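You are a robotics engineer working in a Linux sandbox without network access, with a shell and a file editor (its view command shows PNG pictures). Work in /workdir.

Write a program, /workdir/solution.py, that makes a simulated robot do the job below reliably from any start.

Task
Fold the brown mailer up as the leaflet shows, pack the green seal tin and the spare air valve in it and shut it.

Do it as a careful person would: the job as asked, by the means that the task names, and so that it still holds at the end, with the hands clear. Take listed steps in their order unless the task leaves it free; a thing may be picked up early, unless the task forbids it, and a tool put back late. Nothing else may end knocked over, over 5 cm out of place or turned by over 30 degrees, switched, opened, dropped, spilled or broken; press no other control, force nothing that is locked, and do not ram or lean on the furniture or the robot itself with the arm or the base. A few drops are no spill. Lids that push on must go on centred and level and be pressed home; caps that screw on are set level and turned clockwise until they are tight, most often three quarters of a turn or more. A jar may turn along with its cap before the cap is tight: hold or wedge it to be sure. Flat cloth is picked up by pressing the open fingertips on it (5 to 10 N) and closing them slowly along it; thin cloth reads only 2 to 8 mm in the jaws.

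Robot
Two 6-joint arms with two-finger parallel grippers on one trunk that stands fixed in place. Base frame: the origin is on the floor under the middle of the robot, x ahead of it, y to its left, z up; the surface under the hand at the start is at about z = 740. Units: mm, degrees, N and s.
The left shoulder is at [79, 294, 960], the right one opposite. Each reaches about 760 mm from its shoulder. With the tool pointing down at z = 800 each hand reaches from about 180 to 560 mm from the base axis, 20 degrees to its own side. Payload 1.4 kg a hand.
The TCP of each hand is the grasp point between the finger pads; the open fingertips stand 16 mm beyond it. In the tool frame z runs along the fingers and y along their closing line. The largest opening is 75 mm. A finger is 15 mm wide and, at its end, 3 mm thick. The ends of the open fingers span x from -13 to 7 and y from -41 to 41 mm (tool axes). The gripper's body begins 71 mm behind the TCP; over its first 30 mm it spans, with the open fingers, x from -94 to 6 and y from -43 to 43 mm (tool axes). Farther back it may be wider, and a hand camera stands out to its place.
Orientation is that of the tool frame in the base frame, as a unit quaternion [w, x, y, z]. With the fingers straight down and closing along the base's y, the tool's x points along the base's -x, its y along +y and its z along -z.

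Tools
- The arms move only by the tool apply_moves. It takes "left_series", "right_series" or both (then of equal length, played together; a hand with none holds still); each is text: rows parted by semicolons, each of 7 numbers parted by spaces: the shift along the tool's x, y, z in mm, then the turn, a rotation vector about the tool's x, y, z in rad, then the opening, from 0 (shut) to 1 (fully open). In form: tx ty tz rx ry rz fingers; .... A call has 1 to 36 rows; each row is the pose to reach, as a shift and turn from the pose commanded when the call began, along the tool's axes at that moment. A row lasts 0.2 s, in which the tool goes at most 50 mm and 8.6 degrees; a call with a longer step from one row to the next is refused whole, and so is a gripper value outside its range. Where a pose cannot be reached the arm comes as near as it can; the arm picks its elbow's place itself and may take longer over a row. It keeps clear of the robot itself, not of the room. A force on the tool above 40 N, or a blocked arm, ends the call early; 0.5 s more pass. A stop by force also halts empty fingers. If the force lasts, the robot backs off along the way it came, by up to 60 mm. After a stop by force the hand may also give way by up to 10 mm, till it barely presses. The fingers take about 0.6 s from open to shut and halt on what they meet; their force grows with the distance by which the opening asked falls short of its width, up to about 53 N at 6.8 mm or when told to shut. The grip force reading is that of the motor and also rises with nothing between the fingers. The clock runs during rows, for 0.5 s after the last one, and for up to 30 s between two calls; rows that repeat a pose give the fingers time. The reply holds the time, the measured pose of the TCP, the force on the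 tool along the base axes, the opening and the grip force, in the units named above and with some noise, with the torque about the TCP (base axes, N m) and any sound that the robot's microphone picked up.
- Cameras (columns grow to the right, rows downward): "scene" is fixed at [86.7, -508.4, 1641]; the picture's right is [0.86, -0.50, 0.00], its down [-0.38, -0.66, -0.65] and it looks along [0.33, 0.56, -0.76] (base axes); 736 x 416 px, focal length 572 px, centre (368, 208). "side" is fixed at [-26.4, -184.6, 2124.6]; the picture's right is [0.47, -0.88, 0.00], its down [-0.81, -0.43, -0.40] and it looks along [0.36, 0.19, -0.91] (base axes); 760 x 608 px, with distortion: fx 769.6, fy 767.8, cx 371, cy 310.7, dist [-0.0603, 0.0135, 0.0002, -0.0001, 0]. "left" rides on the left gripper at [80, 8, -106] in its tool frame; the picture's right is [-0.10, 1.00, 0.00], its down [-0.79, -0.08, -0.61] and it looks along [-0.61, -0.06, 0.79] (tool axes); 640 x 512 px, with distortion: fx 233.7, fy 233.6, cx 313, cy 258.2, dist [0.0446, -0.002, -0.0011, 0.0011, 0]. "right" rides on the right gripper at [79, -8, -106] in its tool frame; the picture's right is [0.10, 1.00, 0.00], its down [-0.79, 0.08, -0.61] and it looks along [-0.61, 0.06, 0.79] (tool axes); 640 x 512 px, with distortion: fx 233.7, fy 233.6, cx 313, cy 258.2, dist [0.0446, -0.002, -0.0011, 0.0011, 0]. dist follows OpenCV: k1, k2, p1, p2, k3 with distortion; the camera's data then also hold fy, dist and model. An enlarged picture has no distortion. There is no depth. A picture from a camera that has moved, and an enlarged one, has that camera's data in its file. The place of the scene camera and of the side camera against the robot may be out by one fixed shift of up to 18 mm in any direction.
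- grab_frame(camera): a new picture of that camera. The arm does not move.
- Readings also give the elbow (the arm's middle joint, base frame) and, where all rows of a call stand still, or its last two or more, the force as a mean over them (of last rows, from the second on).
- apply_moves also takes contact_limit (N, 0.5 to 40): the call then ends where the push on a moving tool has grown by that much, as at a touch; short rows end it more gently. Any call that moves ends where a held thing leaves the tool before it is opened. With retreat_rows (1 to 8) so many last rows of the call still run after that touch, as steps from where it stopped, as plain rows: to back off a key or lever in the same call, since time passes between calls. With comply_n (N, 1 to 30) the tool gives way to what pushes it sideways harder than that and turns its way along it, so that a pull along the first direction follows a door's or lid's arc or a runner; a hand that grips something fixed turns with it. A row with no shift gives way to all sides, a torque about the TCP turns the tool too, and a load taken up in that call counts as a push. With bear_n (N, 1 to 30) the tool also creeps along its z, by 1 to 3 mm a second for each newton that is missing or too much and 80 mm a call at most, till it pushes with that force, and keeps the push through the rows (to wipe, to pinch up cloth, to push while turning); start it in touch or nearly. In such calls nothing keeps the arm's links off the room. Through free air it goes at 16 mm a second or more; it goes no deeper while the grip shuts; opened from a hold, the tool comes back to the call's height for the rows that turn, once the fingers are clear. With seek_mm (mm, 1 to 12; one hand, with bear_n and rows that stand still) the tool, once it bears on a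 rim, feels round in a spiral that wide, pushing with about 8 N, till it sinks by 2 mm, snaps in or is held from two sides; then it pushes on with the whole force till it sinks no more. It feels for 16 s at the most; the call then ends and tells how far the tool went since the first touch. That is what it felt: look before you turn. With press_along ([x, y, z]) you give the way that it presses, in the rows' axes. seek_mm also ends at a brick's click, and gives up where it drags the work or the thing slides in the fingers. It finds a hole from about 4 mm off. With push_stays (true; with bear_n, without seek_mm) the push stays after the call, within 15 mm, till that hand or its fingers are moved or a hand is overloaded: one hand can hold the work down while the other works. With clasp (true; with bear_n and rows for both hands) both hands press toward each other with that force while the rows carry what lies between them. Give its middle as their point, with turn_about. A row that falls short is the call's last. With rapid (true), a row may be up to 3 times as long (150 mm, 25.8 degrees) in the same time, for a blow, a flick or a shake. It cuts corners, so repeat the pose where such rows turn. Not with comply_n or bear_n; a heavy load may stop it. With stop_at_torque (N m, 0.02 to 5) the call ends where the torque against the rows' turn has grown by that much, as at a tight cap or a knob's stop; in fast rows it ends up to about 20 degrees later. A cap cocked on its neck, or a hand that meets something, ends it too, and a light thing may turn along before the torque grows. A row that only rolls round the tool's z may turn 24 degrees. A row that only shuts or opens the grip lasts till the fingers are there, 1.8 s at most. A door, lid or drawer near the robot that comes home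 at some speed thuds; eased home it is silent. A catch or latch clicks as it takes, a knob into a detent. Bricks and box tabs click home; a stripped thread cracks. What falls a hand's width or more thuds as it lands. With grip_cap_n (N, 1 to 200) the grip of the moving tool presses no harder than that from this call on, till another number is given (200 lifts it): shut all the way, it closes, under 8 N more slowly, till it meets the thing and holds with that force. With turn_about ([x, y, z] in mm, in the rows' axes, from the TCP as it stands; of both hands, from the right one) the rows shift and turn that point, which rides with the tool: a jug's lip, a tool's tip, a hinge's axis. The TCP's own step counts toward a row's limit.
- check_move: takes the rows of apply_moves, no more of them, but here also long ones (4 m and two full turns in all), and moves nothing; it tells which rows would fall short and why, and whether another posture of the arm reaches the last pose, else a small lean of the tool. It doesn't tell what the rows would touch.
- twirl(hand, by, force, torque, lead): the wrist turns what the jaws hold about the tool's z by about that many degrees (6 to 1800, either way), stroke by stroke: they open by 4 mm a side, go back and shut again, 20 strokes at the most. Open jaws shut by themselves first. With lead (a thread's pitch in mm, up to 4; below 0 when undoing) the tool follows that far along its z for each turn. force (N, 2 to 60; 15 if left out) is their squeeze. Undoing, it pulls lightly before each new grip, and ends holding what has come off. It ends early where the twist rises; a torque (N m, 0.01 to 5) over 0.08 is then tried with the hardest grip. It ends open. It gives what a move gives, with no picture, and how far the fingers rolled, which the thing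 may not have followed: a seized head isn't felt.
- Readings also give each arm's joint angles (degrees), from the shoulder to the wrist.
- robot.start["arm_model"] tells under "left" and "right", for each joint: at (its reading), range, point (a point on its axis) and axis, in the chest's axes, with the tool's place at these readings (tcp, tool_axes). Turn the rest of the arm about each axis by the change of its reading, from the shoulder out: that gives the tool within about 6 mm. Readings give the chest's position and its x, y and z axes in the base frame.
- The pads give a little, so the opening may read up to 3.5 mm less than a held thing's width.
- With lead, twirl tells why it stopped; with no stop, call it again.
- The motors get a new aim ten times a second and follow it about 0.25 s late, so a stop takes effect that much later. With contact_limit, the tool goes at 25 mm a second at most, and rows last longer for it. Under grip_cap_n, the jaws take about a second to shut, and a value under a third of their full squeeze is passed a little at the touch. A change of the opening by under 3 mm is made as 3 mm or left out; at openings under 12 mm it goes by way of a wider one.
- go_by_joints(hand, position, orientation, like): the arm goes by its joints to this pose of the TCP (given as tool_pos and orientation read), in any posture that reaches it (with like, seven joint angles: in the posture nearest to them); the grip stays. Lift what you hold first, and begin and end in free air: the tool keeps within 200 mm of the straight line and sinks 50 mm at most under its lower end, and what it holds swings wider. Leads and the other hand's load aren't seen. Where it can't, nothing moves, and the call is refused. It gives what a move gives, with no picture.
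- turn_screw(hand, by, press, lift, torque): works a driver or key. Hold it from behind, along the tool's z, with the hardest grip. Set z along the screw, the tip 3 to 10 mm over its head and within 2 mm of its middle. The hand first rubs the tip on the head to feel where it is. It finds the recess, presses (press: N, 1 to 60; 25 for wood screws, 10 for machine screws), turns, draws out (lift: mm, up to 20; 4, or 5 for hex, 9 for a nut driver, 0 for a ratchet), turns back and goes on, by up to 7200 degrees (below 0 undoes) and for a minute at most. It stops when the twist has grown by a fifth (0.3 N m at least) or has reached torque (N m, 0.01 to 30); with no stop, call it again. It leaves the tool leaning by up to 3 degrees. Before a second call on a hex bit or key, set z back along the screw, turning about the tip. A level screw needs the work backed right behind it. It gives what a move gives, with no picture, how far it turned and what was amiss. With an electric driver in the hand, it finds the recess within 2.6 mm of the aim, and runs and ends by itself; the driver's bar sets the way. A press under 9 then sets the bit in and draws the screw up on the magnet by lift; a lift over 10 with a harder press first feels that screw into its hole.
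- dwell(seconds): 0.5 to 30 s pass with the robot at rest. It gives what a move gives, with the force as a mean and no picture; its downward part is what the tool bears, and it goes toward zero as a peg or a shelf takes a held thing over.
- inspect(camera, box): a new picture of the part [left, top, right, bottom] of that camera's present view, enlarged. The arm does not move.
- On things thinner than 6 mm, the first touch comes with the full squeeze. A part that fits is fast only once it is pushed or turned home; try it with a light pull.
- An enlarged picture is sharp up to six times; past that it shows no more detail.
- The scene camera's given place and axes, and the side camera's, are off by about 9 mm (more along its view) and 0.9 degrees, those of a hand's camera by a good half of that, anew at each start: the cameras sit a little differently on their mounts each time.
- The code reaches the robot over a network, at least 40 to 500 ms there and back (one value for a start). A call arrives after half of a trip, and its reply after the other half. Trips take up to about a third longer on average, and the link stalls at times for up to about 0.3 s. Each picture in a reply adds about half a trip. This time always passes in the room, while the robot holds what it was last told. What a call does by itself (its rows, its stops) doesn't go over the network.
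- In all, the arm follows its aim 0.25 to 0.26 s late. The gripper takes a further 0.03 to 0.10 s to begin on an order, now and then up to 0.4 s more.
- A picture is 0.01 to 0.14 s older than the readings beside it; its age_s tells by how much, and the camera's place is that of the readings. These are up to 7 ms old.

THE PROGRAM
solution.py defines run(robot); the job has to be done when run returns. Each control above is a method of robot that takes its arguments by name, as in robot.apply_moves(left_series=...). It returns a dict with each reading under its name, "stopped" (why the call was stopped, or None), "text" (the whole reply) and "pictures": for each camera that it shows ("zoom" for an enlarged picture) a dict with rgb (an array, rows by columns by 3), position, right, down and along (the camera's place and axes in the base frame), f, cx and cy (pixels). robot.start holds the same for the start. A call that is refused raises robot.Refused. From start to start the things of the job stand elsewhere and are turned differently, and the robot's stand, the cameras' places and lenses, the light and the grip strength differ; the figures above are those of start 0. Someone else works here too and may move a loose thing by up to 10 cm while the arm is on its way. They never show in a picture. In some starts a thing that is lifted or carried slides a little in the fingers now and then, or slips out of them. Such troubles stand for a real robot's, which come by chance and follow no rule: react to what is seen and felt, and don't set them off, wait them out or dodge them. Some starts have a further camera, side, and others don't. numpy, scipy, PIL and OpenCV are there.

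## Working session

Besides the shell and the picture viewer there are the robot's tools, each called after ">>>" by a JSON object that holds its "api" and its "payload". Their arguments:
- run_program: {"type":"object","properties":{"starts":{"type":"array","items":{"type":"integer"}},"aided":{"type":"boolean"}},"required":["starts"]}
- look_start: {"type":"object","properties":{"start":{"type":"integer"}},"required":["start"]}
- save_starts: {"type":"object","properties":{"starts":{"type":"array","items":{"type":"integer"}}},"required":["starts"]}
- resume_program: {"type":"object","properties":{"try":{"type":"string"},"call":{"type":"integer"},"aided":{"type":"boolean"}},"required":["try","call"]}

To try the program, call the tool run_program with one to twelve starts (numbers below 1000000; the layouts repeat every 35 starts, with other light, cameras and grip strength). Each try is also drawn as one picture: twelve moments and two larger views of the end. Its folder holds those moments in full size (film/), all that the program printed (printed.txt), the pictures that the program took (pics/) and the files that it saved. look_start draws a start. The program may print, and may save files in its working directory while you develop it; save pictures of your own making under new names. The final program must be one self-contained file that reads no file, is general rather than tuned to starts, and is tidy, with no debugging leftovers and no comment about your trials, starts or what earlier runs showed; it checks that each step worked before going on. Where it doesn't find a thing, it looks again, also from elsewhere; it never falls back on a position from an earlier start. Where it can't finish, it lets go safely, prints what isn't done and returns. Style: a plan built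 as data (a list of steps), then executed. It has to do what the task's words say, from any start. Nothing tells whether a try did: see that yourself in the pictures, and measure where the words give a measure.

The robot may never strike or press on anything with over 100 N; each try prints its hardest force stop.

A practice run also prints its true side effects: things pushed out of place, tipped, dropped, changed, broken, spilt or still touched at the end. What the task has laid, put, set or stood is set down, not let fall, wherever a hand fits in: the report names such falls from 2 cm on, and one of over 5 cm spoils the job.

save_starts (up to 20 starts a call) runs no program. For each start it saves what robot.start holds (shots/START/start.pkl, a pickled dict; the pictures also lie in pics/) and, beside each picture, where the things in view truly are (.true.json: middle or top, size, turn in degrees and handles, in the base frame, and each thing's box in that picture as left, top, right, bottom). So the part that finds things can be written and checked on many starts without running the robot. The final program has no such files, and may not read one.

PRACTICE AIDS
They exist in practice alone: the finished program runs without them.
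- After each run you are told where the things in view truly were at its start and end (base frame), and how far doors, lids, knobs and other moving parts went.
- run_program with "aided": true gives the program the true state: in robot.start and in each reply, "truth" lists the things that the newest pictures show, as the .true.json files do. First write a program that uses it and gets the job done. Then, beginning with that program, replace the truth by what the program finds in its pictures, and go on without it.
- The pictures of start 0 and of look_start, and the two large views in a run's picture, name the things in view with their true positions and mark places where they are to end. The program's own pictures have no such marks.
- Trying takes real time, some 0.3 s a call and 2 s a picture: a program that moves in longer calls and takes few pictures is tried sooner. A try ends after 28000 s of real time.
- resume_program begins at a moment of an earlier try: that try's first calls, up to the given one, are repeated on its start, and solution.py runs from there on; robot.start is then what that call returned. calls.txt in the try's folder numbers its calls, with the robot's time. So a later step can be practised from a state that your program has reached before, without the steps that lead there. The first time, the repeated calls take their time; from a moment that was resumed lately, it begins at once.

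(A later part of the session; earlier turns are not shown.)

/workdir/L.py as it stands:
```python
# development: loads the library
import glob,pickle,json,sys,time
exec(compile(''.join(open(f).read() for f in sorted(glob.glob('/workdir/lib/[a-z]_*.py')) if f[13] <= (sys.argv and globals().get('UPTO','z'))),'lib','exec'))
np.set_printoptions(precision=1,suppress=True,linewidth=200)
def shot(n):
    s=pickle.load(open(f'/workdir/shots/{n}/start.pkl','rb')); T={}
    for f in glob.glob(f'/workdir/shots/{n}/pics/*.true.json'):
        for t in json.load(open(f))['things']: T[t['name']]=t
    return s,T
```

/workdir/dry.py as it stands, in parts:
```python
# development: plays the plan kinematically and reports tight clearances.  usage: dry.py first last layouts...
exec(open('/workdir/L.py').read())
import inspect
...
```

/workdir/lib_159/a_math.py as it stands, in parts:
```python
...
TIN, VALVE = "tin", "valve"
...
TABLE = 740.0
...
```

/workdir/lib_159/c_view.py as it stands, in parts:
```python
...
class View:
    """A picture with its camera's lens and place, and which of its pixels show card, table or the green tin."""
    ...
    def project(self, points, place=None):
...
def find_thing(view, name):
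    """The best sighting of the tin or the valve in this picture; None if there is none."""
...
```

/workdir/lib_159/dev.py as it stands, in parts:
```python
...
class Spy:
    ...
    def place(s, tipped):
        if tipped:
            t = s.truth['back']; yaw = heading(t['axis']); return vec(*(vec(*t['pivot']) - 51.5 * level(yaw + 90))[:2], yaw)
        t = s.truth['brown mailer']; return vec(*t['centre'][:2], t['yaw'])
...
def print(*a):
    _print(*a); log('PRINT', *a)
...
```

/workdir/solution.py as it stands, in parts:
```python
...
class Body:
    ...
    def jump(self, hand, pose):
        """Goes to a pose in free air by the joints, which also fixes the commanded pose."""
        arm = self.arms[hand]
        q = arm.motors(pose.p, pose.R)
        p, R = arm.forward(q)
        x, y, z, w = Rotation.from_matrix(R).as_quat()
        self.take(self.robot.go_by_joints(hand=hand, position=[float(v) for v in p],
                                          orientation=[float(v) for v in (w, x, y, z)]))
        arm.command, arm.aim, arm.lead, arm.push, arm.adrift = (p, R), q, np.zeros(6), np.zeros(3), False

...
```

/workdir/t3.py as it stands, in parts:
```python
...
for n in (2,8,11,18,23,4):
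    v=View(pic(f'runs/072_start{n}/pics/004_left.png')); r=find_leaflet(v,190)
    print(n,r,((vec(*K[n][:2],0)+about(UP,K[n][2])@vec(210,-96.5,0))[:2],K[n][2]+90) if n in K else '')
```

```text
truly, parts that move: brown mailer right lid wing turns from 90 (shut) to 0 (open) degrees: 0 at the start, 0 to 159.5 on the way, 93.6 at the end; brown mailer right back ear turns from 90 (shut) to 0 (open) degrees: 0 at the start, -4 to 154.3 on the way, 89.5 at the end; brown mailer lid turns from 90 (shut) to 0 (open) degrees: -0 at the start, -20.8 to 91.5 on the way, 91.5 at the end; brown mailer tuck flap turns from 90 (shut) to 0 (open) degrees: -0 at the start, -2.3 to 123.7 on the way, 88.1 at the end; brown mailer back wall turns from 90 (shut) to 0 (open) degrees: -0 at the start, -0 to 136.8 on the way, 91.2 at the end; brown mailer right wall top turns from 90 (shut) to 0 (open) degrees: -0 at the start, -0.1 to 98.7 on the way, 82.5 at the end; brown mailer right outer wall turns from 90 (shut) to 0 (open) degrees: -0 at the start, -2.3 to 90.4 on the way, 89.6 at the end; brown mailer right inner wall turns from 90 (shut) to 0 (open) degrees: -0 at the start, -0.1 to 111.7 on the way, 96.7 at the end
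The mailer is folded, packed and shut.

start 116: the program ran to its end; ended at 841 s after 556 calls; force stops 0; side effects: none; picture: runs/162_start116/film.png
truly, at the start (base frame, mm): brown mailer middle [380.0, 34.0, 741.0], turned -6.0 degrees; green seal tin middle [268.0, 343.0, 748.0], turned -163.0 degrees; brown mailer inside top [381.0, 38.0, 743.0], turned -6.0 degrees; spare air valve middle [412.0, -256.0, 749.0], turned 95.0 degrees; brown mailer front wall middle [372.0, -47.0, 741.0], turned to 0.0 degrees (shut 90.0, open 0.0); brown mailer left front ear middle [260.0, -34.0, 741.0], turned to -0.0 degrees (shut 90.0, open 0.0); brown mailer left back ear middle [277.0, 126.0, 741.0], turned to 0.0 degrees (shut 90.0, open 0.0); brown mailer left lid wing middle [294.0, 206.0, 741.0], turned to 0.0 degrees (shut 90.0, open 0.0); brown mailer left outer wall middle [257.0, 47.0, 741.0], turned to -0.0 degrees (shut 90.0, open 0.0); brown mailer right front ear middle [484.0, -58.0, 741.0], turned to -0.0 degrees (shut 90.0, open 0.0); brown mailer back wall middle [389.0, 116.0, 741.0], turned to -0.0 degrees (shut 90.0, open 0.0); brown mailer left wall top middle [223.0, 50.0, 741.0], turned to -0.0 degrees (shut 90.0, open 0.0); brown mailer lid middle [397.0, 195.0, 741.0], turned to -0.0 degrees (shut 90.0, open 0.0); brown mailer left inner wall middle [190.0, 54.0, 741.0], turned to -0.0 degrees (shut 90.0, open 0.0); brown mailer tuck flap middle [405.0, 272.0, 741.0], turned to -0.0 degrees (shut 90.0, open 0.0); brown mailer right outer wall middle [504.0, 21.0, 741.0], turned to -0.0 degrees (shut 90.0, open 0.0)
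truly, at the end (base frame, mm): brown mailer middle [433.0, -4.0, 741.0], turned -111.0 degrees; green seal tin middle [444.0, 22.0, 751.0], turned -125.0 degrees; brown mailer inside top [437.0, -6.0, 743.0], turned -111.0 degrees; spare air valve middle [416.0, -34.0, 752.0], turned 157.0 degrees; brown mailer right wall top middle [400.0, -89.0, 803.0], turned to 83.6 degrees (shut 90.0, open 0.0); brown mailer right outer wall middle [399.0, -92.0, 772.0], turned to 89.6 degrees (shut 90.0, open 0.0); brown mailer right front ear middle [373.0, -78.0, 771.0], turned to 89.4 degrees (shut 90.0, open 0.0); brown mailer right inner wall middle [402.0, -85.0, 774.0], turned to 95.7 degrees (shut 90.0, open 0.0); brown mailer right lid wing middle [405.0, -80.0, 778.0], turned to 94.7 degrees (shut 90.0, open 0.0); brown mailer right back ear middle [427.0, -99.0, 770.0], turned to 89.5 degrees (shut 90.0, open 0.0); brown mailer left front ear middle [439.0, 90.0, 771.0], turned to 89.5 degrees (shut 90.0, open 0.0); brown mailer left wall top middle [466.0, 80.0, 803.0], turned to 79.9 degrees (shut 90.0, open 0.0); brown mailer left outer wall middle [467.0, 83.0, 772.0], turned to 89.6 degrees (shut 90.0, open 0.0); brown mailer left inner wall middle [465.0, 76.0, 774.0], turned to 99.3 degrees (shut 90.0, open 0.0); brown mailer left lid wing middle [464.0, 70.0, 778.0], turned to 94.5 degrees (shut 90.0, open 0.0); brown mailer front wall middle [385.0, 14.0, 772.0], turned to 89.2 degrees (shut 90.0, open 0.0)
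truly, parts that move: brown mailer front wall turns from 90 (shut) to 0 (open) degrees: 0 at the start, -4.6 to 145.4 on the way, 89.2 at the end; brown mailer left front ear turns from 90 (shut) to 0 (open) degrees: -0 at the start, -20.4 to 165 on the way, 89.5 at the end; brown mailer left back ear turns from 90 (shut) to 0 (open) degrees: 0 at the start, -0.2 to 154.9 on the way, 89.5 at the end; brown mailer left lid wing turns from 90 (shut) to 0 (open) degrees: 0 at the start, 0 to 161.8 on the way, 94.5 at the end; brown mailer left outer wall turns from 90 (shut) to 0 (open) degrees: -0 at the start, -1.7 to 90.4 on the way, 89.6 at the end; brown mailer right front ear turns from 90 (shut) to 0 (open) degrees: -0 at the start, -20.4 to 165.4 on the way, 89.4 at the end; brown mailer back wall turns from 90 (shut) to 0 (open) degrees: -0 at the start, -0 to 136.7 on the way, 91.2 at the end; brown mailer left wall top turns from 90 (shut) to 0 (open) degrees: -0 at the start, -0 to 98.7 on the way, 79.9 at the end
The mailer is folded, packed and shut.
```

```bash
cd /workdir && cmp solution.py final_162.py && cat > /tmp/o.py <<'E'
exec(open('/workdir/L.py').read())
import os
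tiles=[]
for s in range(105,117):
    d=f'runs/162_start{s}/pics/'
    fs=sorted(glob.glob(d+'*.png'),key=lambda f:int(os.path.basename(f).split('_')[0]))
    best={}
    for f in fs[len(fs)//2:]:
        if f.endswith(('left.png','right.png')):
            p=json.load(open(f[:-4]+'.json'))
            if abs(p['position'][2]-968)<14 and abs(p['position'][1])<260:
                im=cv2.imread(f)
                if im[300,300:326].mean()<70: best[f.split('_')[-1]]=(f,im)
    f,im=best['left.png']; im=im[:300,130:510].copy(); cv2.putText(im,f"{s} {os.path.basename(f)}",(5,290),0,0.6,(0,0,255),2); tiles.append(im)
cv2.imwrite('v/a.png',np.vstack([np.hstack(tiles[i:i+4]) for i in (0,4,8)]))
tiles=[]
for s in range(105,117):
    fs=sorted(glob.glob(f'runs/162_start{s}/film/*'))
    im=cv2.imread(fs[-1]); im=cv2.resize(im,(480,int(480*im.shape[0]/im.shape[1]))); im=cv2.resize(im,(480,300)); cv2.putText(im,f"{s}",(5,290),0,0.6,(0,0,255),2); tiles.append(im)
print(fs)
cv2.imwrite('v/b.png',np.vstack([np.hstack(tiles[i:i+3]) for i in (0,3,6,9)]))
E
python3 /tmp/o.py; ls runs/162_start108/pics | grep png | sort -n | tail -70 | head -50 | tr '\n' ' '
```

```text
['runs/162_start116/film/00_0s.png', 'runs/162_start116/film/01_37s.png', 'runs/162_start116/film/02_64s.png', 'runs/162_start116/film/03_103s.png', 'runs/162_start116/film/04_155s.png', 'runs/162_start116/film/05_194s.png', 'runs/162_start116/film/06_274s.png', 'runs/162_start116/film/07_342s.png', 'runs/162_start116/film/08_471s.png', 'runs/162_start116/film/09_649s.png', 'runs/162_start116/film/10_723s.png', 'runs/162_start116/film/11_841s.png']
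419_right.png 430_left.png 431_right.png 434_right.png 436_right.png 438_right.png 443_right.png 445_right.png 447_right.png 453_right.png 464_left.png 465_right.png 477_right.png 479_right.png 481_right.png 492_left.png 493_right.png 503_left.png 504_right.png 509_left.png 510_right.png 513_right.png 515_right.png 517_right.png 521_right.png 524_right.png 530_right.png 537_left.png 538_right.png 548_right.png 551_left.png 552_right.png 564_left.png 565_right.png 570_left.png 571_right.png 574_left.png 576_left.png 578_left.png 582_left.png 588_left.png 596_left.png 597_right.png 604_left.png 607_left.png 608_right.png 627_left.png 628_right.png 629_left.png 630_right.png 
```

View /workdir/v/a.png

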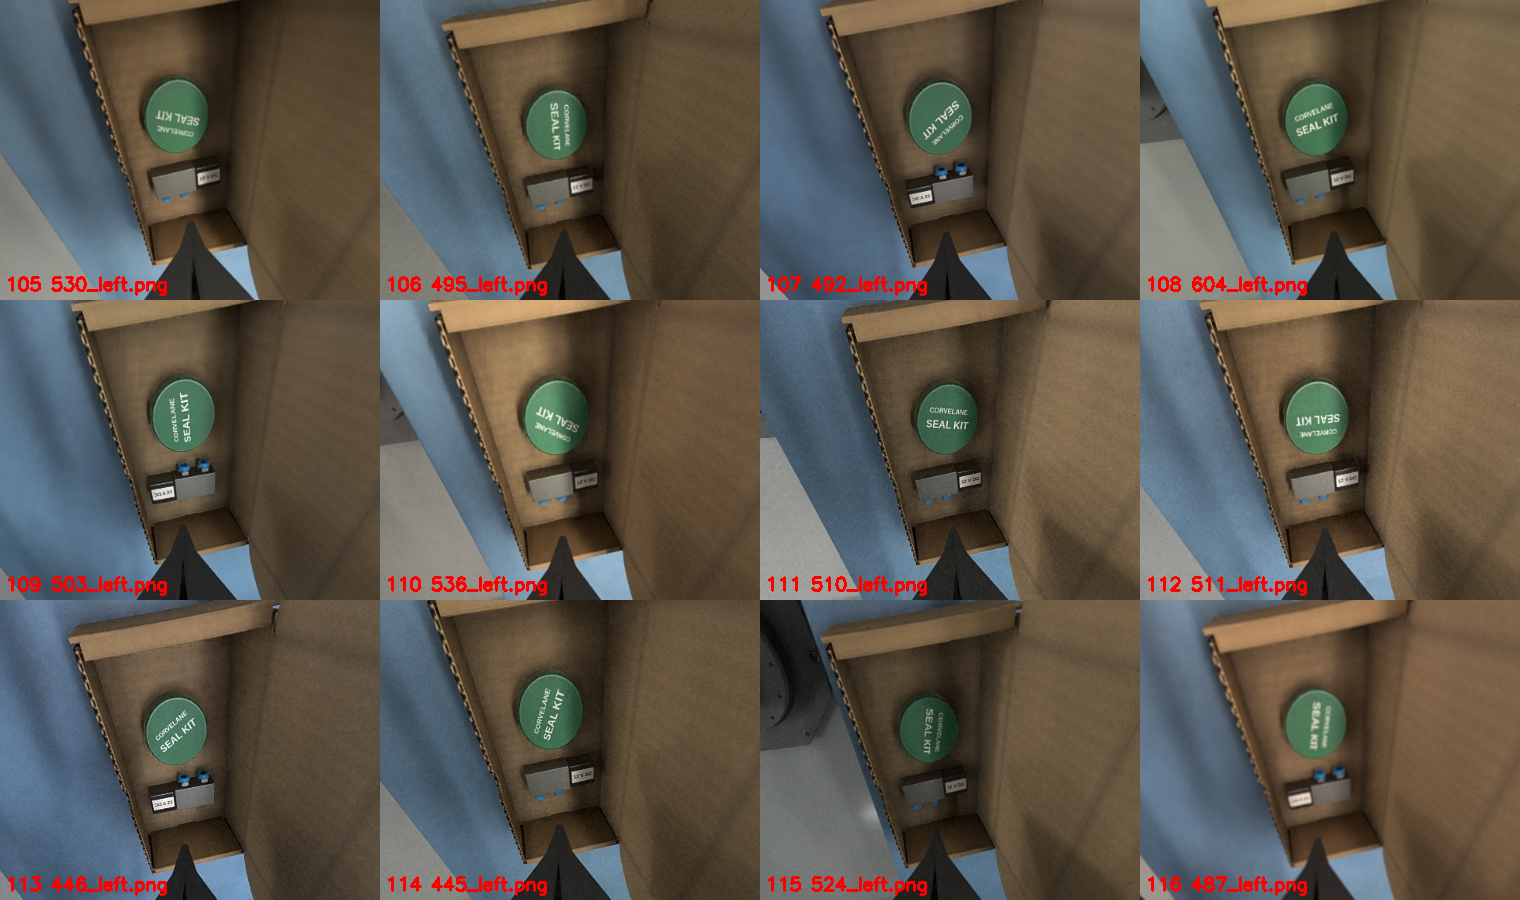

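View /workdir/v/b.png

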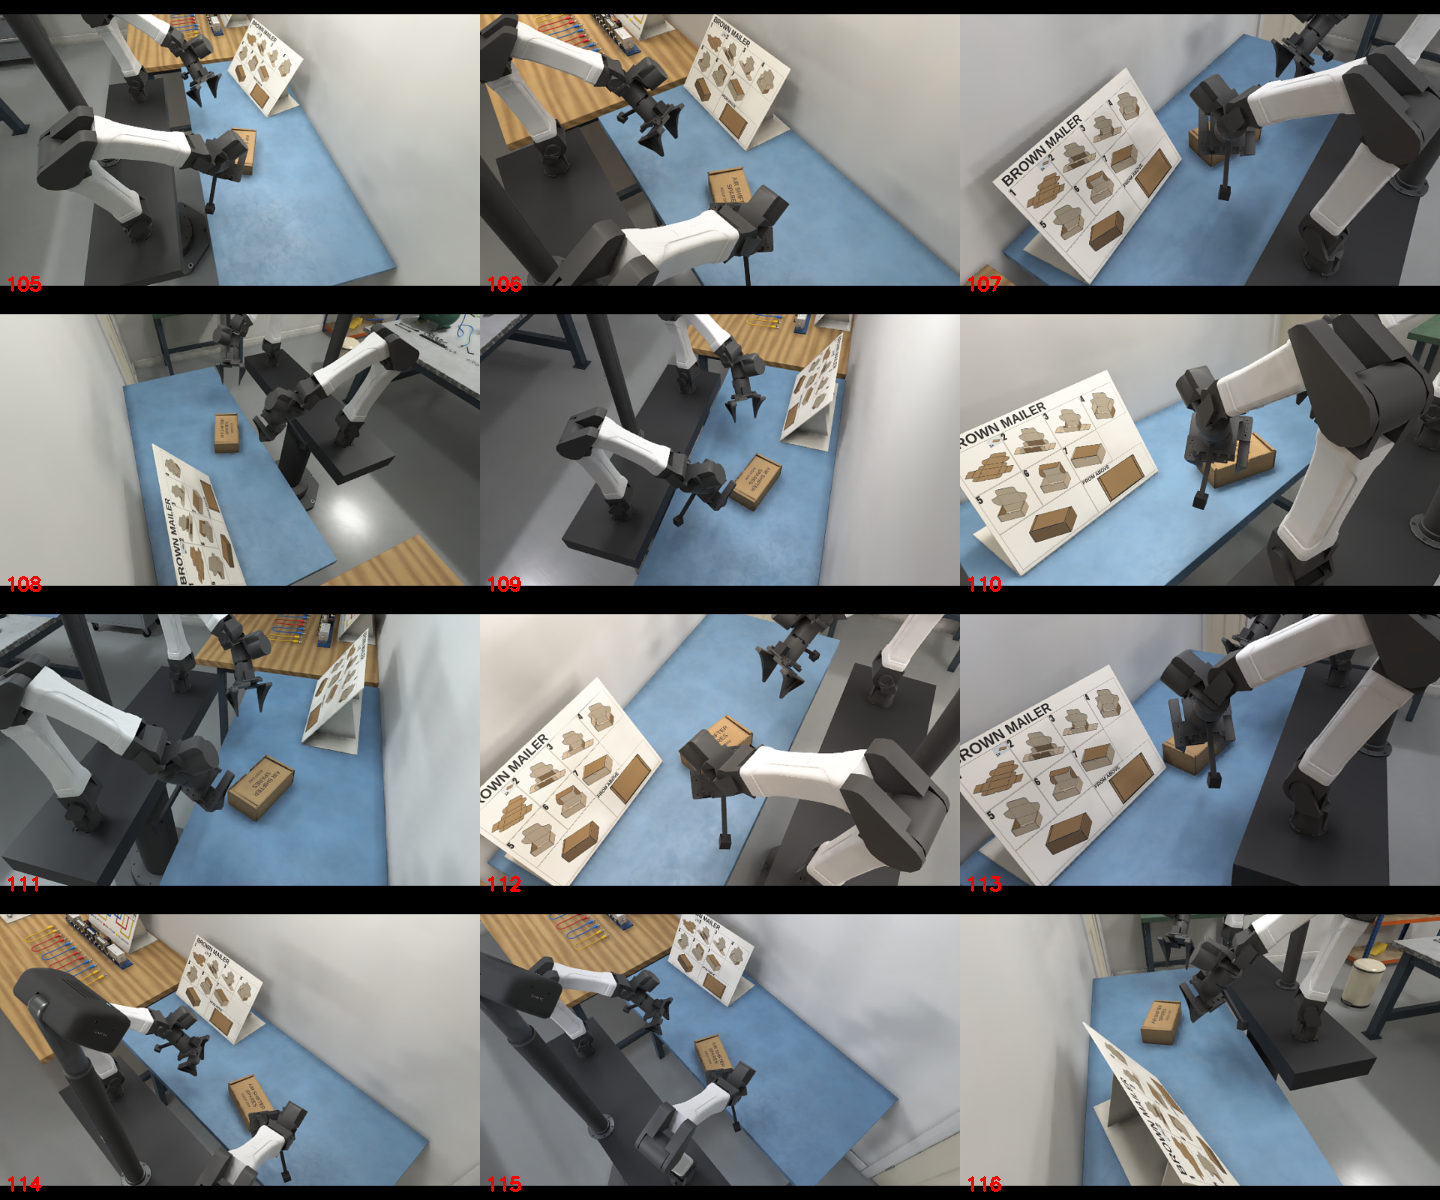

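```bash
cd /workdir && cat > /tmp/o.py <<'E'
import cv2,glob,os,numpy as np
tiles=[]
key=lambda f:int(os.path.basename(f).split('_')[0])
for s in range(105,117):
    f=sorted(glob.glob(f'runs/162_start{s}/pics/*_right.png'),key=key)[-1]
    im=cv2.imread(f)[60:330,170:470].copy(); cv2.putText(im,f"{s}",(5,20),0,0.6,(0,0,255),2); tiles.append(im)
cv2.imwrite('v/a.png',np.vstack([np.hstack(tiles[i:i+4]) for i in (0,4,8)]))
tiles=[]
for f in sorted(glob.glob('runs/162_start108/pics/*_right.png'),key=key):
    if 395<=key(f)<=548:
        im=cv2.resize(cv2.imread(f),(256,205)); cv2.putText(im,f"{key(f)}",(5,20),0,0.6,(0,0,255),2); tiles.append(im)
while len(tiles)%6: tiles.append(0*tiles[0])
cv2.imwrite('v/b.png',np.vstack([np.hstack(tiles[i:i+6]) for i in range(0,len(tiles),6)]))
E
python3 /tmp/o.py
```

```text
(no output)
```

View /workdir/v/a.png

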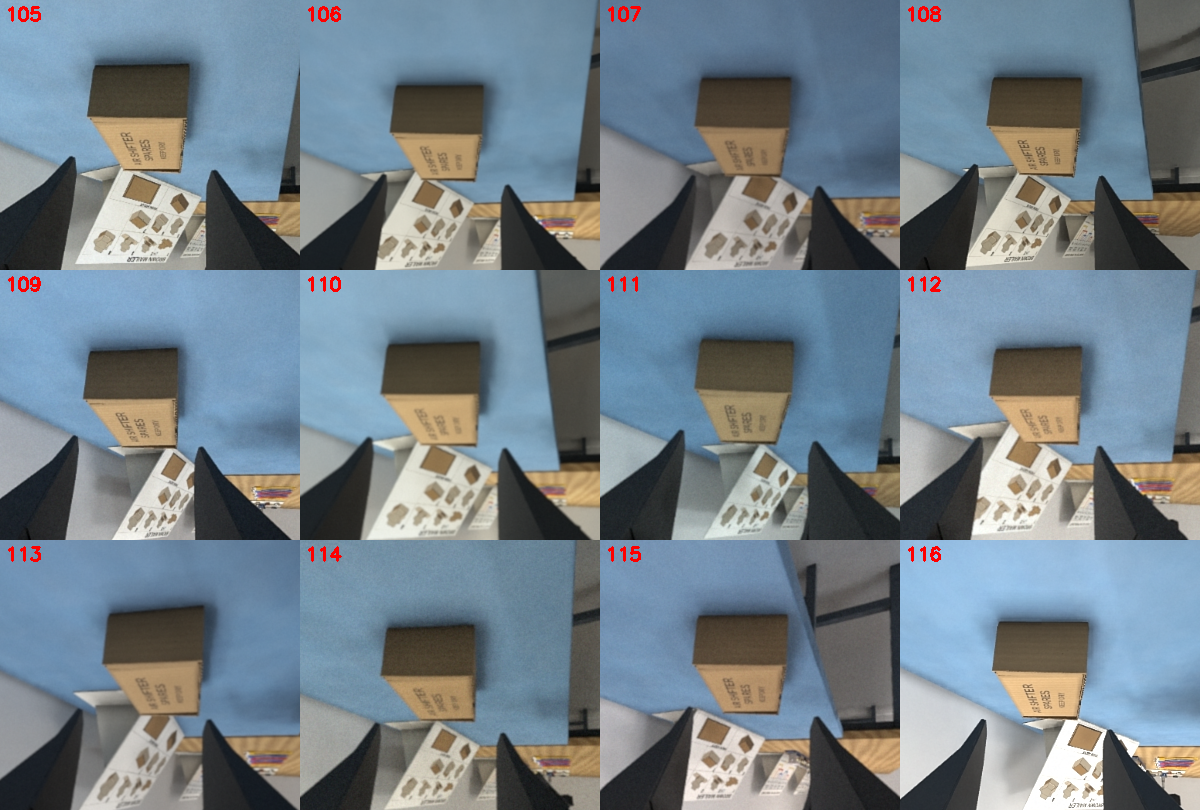

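View /workdir/v/b.png

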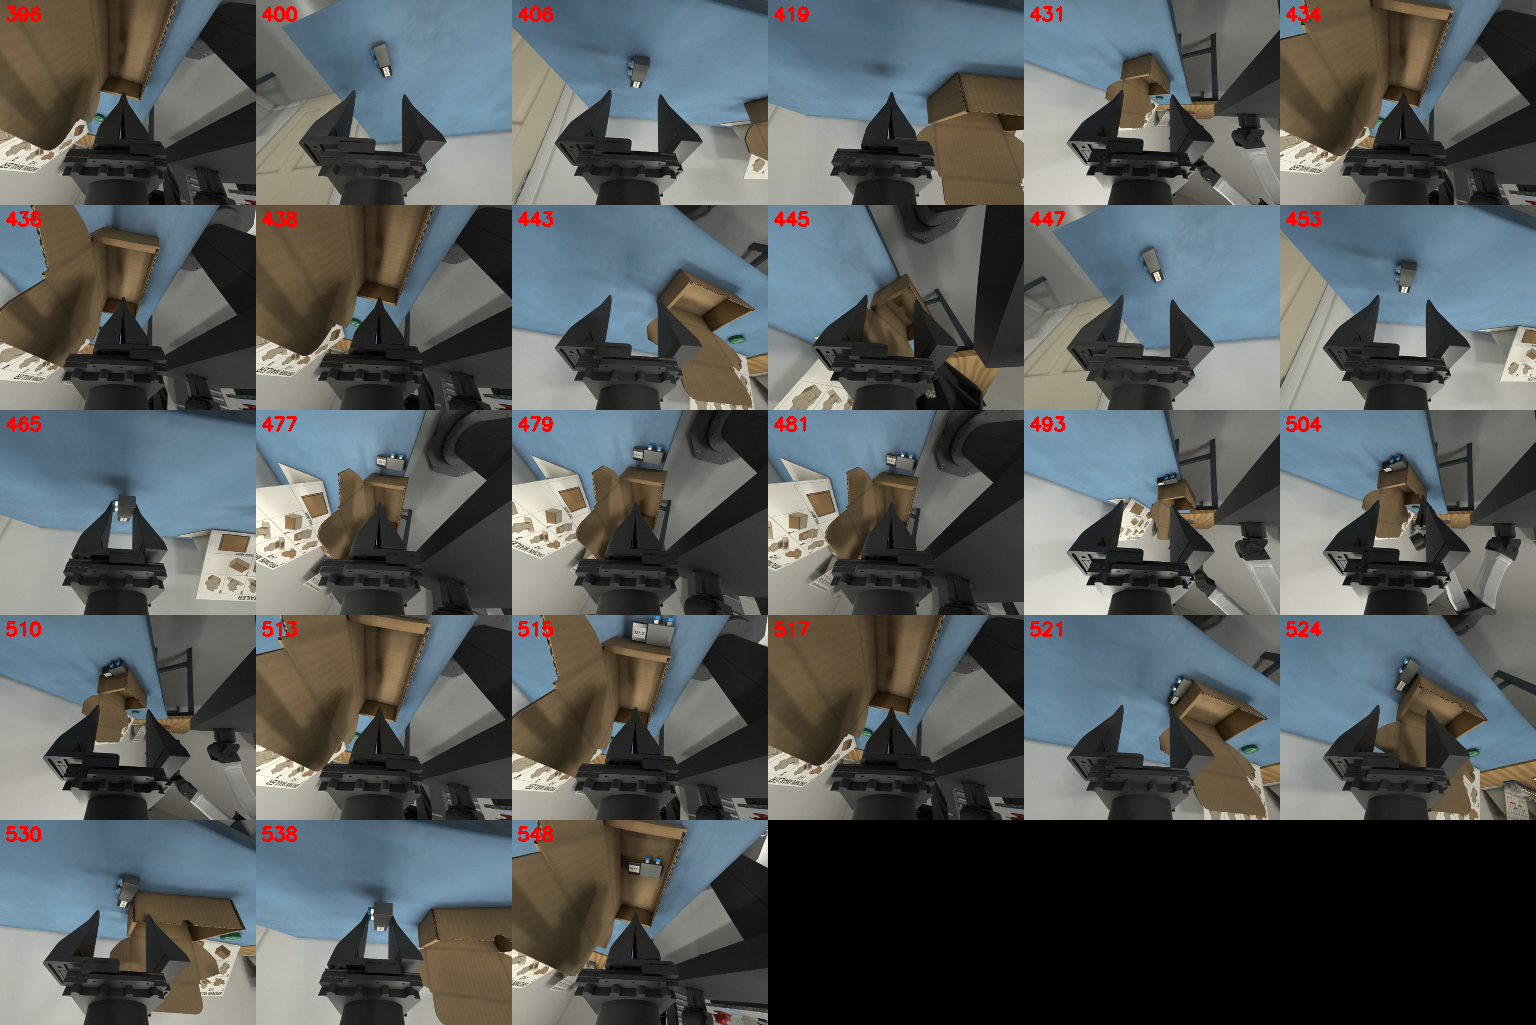

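```bash
cd /workdir && cat > /tmp/o.py <<'E'
import cv2,glob,os,json,numpy as np
key=lambda f:int(os.path.basename(f).split('_')[0])
tiles=[]
for f in sorted(glob.glob('runs/162_start108/pics/*.png'),key=key):
    if key(f) in (418,419,430,431,453,464,465,477,492,493,537,538):
        p=json.load(open(f[:-4]+'.json')); print(os.path.basename(f),p['position'],np.round(p['along'],2))
        im=cv2.resize(cv2.imread(f),(400,320)); cv2.putText(im,os.path.basename(f),(5,20),0,0.6,(0,0,255),2); tiles.append(im)
cv2.imwrite('v/b.png',np.vstack([np.hstack(tiles[i:i+4]) for i in range(0,len(tiles),4)]))
E
python3 /tmp/o.py; ls runs/162_start108/film; awk '$1>=405 && $1<=450' runs/162_start108/calls.txt | tr '\n' ';'
```

```text
418_left.png [255.1, 297.1, 929.7] [ 0.45 -0.87 -0.19]
419_right.png [265.1, -194.5, 845.7] [ 0.94  0.12 -0.33]
430_left.png [256.2, 296.7, 929.4] [ 0.45 -0.87 -0.19]
431_right.png [260.5, -287.1, 930.8] [ 0.45  0.88 -0.13]
453_right.png [265.0, -471.1, 865.2] [ 0.92  0.21 -0.32]
464_left.png [256.5, 297.1, 928.5] [ 0.45 -0.87 -0.19]
465_right.png [263.9, -197.2, 845.5] [ 0.93  0.12 -0.34]
477_right.png [278.6, -4.3, 999.9] [ 0.12  0.75 -0.65]
492_left.png [253.0, 359.2, 927.7] [ 0.45 -0.87 -0.19]
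493_right.png [255.5, -227.4, 931.5] [ 0.45  0.89 -0.13]
537_left.png [253.9, 295.0, 929.7] [ 0.45 -0.87 -0.19]
538_right.png [262.4, -198.1, 845.0] [ 0.94  0.13 -0.33]
00_0s.png
01_36s.png
02_77s.png
03_111s.png
04_162s.png
05_226s.png
06_315s.png
07_438s.png
08_599s.png
09_701s.png
10_827s.png
11_935s.png
405 584.9 s apply_moves;406 585.7 s apply_moves;407 585.7 s grab_frame;408 586.9 s apply_moves;409 587.7 s apply_moves;410 588.4 s apply_moves;411 589.2 s apply_moves;412 590.0 s apply_moves;413 591.1 s apply_moves;414 594.7 s apply_moves;415 595.9 s apply_moves;416 599.1 s apply_moves;417 599.2 s grab_frame;418 599.3 s grab_frame;419 605.0 s apply_moves;420 605.7 s apply_moves;421 606.5 s apply_moves;422 607.3 s apply_moves;423 608.0 s apply_moves;424 609.2 s apply_moves;425 610.4 s apply_moves;426 612.7 s apply_moves;427 613.5 s go_by_joints;428 617.1 s apply_moves;429 617.8 s apply_moves;430 617.9 s grab_frame;431 618.7 s apply_moves;432 618.8 s grab_frame;433 619.8 s apply_moves;434 619.8 s grab_frame;435 621.0 s apply_moves;436 622.4 s apply_moves;437 623.5 s apply_moves;438 625.3 s apply_moves;439 627.7 s apply_moves;440 629.0 s apply_moves;441 630.8 s apply_moves;442 631.6 s go_by_joints;443 633.8 s apply_moves;444 633.9 s grab_frame;445 633.9 s grab_frame;446 635.8 s apply_moves;447 637.3 s apply_moves;448 638.1 s apply_moves;449 638.9 s apply_moves;450 639.6 s apply_moves;
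```

View /workdir/v/b.png

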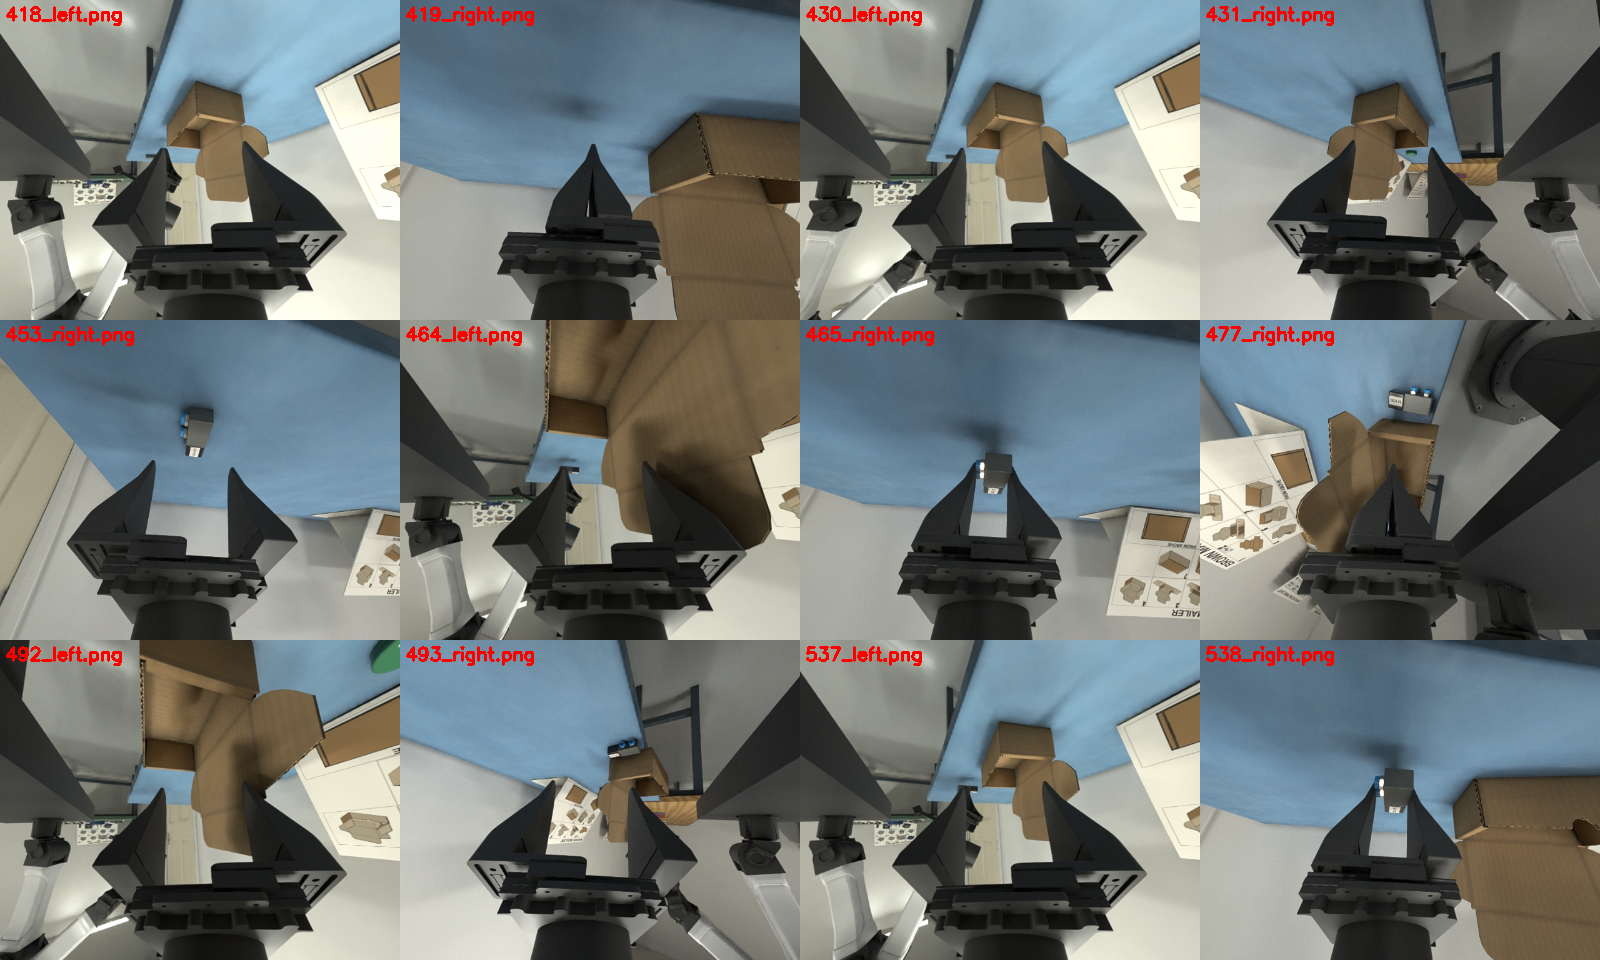

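```bash
cd /workdir && cat > /tmp/o.py <<'E'
exec(open('/workdir/L.py').read())
ims=[]
for run,n in (('162_start108',443),('162_start108',445),('162_start108',521),('162_start108',524)):
    f=f'runs/{run}/pics/{n}_right.png'
    p=json.load(open(f[:-4]+'.json')); im=cv2.imread(f); p['rgb']=im[...,::-1]; v=View(p)
    s=find_thing(v,VALVE); print(n, s and (s.centre,s.whole,s.smear,len(s.outline),np.sort(cv2.minAreaRect(np.float32(s.outline))[1])), v.place[0], v.place[1][:,2])
    im=im.copy()
    if s:
        for u in v.project(np.c_[s.outline,np.full(len(s.outline),TABLE+10)]): cv2.circle(im,tuple(np.int32(u)),1,(0,0,255),-1)
    ims.append(im)
cv2.imwrite('v/a.png',np.vstack([np.hstack(ims[:2]),np.hstack(ims[2:])]))
E
python3 /tmp/o.py; sed -n 1,35p lib/g_room.py; sed -n 58,76p lib/g_room.py; sed -n 1,30p lib/f_poses.py; grep -n "TIP\b.*=" lib/*.py | head -3
```

```text
443 (array([304.1,  79.8]), np.False_, np.float64(25.34979194183492), 72, array([15.8, 45.6])) [ 331.1 -214.2  961.3] [ 0.7  0.3 -0.7]
445 None [253.2  -5.3 963.9] [ 0.3  0.6 -0.7]
521 (array([414.6, -91.7]), np.True_, np.float64(12.975492437285956), 256, array([39., 72.])) [ 329.4 -216.8  961.7] [ 0.7  0.3 -0.7]
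524 (array([412.1, -88.9]), np.True_, np.float64(7.76815745878413), 246, array([38. , 72.6])) [ 340.2 -144.8  962.9] [ 0.6  0.4 -0.7]
# ---------------------------------------------------------------- where to work

STAND_FRONT, STAND_TOP, COLUMN_RADIUS = 150, 860, 62
HAND_BALLS = vec((80, 0, -122, 20), (-75, 40, -65, 25), (-75, -40, -65, 25), (-15, 40, -65, 22), (-15, -40, -65, 22), (0, 0, 5, 12))
WALLS_UP = {"front": 90, "back": 60}
BOXED = {"front": 90, "back": 90,
         **{f"{hand} {part}": 90 for hand in HANDS for part in ("front ear", "back ear", "outer", "top", "inner")}}


def blank_poses(m):
    return {LEFT: [lifter(m, -130, 5, 45), lifter_on_arc(m, 20, 150, 65, lean=10), lifter_on_arc(m, 12, 182, 18, gap=70),
                   lifter_on_arc(m, 36, pitch=37, gap=70), lifter(m, -180, 150, 10),
                   lifter_on_arc(m, 45, 105, 55, lean=15), lifter_on_arc(m, 133, 66, 12, lean=15)],
            RIGHT: [back_pin(m, 3), back_pin(m, 130, y=150, lean=25),
                    front_grip(m, RIGHT, 80, up=100, tipped=80), front_grip(m, RIGHT, 147)]}


def holding_poses(m, hand):
    return [front_grip(m, hand, 91), front_grip(m, hand, 78), ear_grip(m, hand, 10, 17) if hand == LEFT else side_grip(m, hand, 36)]


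def side_poses(m, hand):
    return [leaning(m, hand, (170, 92, 22), 48, 10, -90), leaning(m, hand, (150, 48, 30), 48, 38, 5),
            ear_pusher(m, hand, -1, 0, 12, 0, 37, 36), ear_pusher(m, hand, -1, 140, 0, 0, 37, 36),
            ear_pusher(m, hand, 1, 145, 21, 9, 31, 28), straddle(m, hand, 250, 70, 52), straddle(m, hand, 240, 14, 52),
            side_raiser(m, hand, 88, 48, 40), side_grip(m, hand, 100, 30, y=-56)]


def wing_poses(m, hand):
    return [wing_pusher(m, hand, 0, 90, 28), wing_pusher(m, hand, 0), wing_pusher(m, hand, 160),
            lid_grip(m, hand, 0, -8, 55, 35), lid_grip(m, hand, 0, 50, 100, 45),
            packer(m, hand, 30, -30, 92), packer(m, hand, 30, -7, 11), over_box(m, hand, -20, -18, 125, 0)]


# Name -> (the place wished for, the least distance from the table's edge, the mailer's shape, the hands' farthest poses).
            np.minimum(depth, along), 0)

    def clearance(self, hand, pose):
        """Millimetres that the hand and wrist have to spare at this pose; a degree in a joint counts for 2.5."""
        arm = self.arms[hand]
        q = arm.solve(pose.p, pose.R)
        (_, _, forearm, wrist), _ = arm.chain(q)
        housing = wrist - 60 * (level(q[0]) * cos(q[1:4].sum()) - UP * sin(q[1:4].sum()))
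        balls = np.r_[pose.p + HAND_BALLS[:, :3] @ pose.R.T, [wrist, housing, forearm]]
        radii = np.r_[HAND_BALLS[:, 3], 30, 35, 42]
        stand = np.minimum(np.maximum(balls[:, 0] - STAND_FRONT - 10, balls[:, 2] - STAND_TOP),
                           np.linalg.norm((balls - arm.shoulder)[:, :2], axis=1) - COLUMN_RADIUS)
        joints = 2.5 * min((q - JOINT_LOW).min(), (JOINT_HIGH - q).min())
        stretch = 2 * (UPPER_ARM + FOREARM) * (1 - cos((q[2] - ELBOW_BEND) / 2))
        return min(joints, stretch, (self.leaflet_gap(balls) - radii).min(), 2 * (stand - radii)[:len(HAND_BALLS)].min())

    def spare(self, name, place):
        """The clearances of the mailer and the hands when it stands here for the work of this station."""
        _, inset, angles, poses = STATIONS[name]
# ---------------------------------------------------------------- poses of the hands
# Those that take a hand are written for the right one and mirrored for the left.

X_AXIS = vec(1, 0, 0)
PACKING_LEAN = 30


def pointing(point, camera, lean, gap=None, push=(0, 0, 0)):
    """Fingers down, leaning toward the camera, which stands at this heading from them."""
    side = level(camera)
    return Pose(point, frame(-side * sin(lean) - UP * cos(lean), side), gap, push=push)


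def lookout(hand, m):
    """Open fingers that point at the mailer from the hand's own side."""
    s, (x, y) = SIDE[hand], np.clip(m.place[:2], (410, -240), (460, 60))
    aside = 170 + 35 * max(0, s * cos(m.place[2]))
    return Pose(vec(x - 95, y - aside * s, TABLE + 150), frame((0.35, 0.55 * s, -0.75), (-0.5, -0.8 * s, 0)), 75)


def calibration_tour(hand, x, y):
    s = -SIDE[hand]
    for ahead, aside, height, yaw, inward, forward in (
            (0, 20, 110, 0, 0, 0), (0, 40, 50, -45, 0, 0), (-20, 40, 50, 0, 35, 0), (0, 20, 50, 90, 30, 0),
            (0, 40, 50, 60, 0, 0), (20, 40, 50, 0, -5, 35), (-60, 70, 50, 20, -15, -5), (-30, 90, 60, -10, 50, 10)):
        axes = about(X_AXIS, -s * inward) @ about((0, 1, 0), -forward) @ about(UP, -s * yaw) @ np.diag([-1.0, 1, -1])
        yield Pose(vec(np.clip(x, 350, 410) + ahead, s * (aside + max(s * y, -20)), TABLE + height), axes, 75)


def back_pin(m, height, press=0, y=92, lean=52):
lib/b_arm.py:5:TIP = vec(-1, 0, 16)
lib/b_arm.py:89:    def __init__(self, point, axes, gap=None, of=TIP, push=(0, 0, 0)):
```

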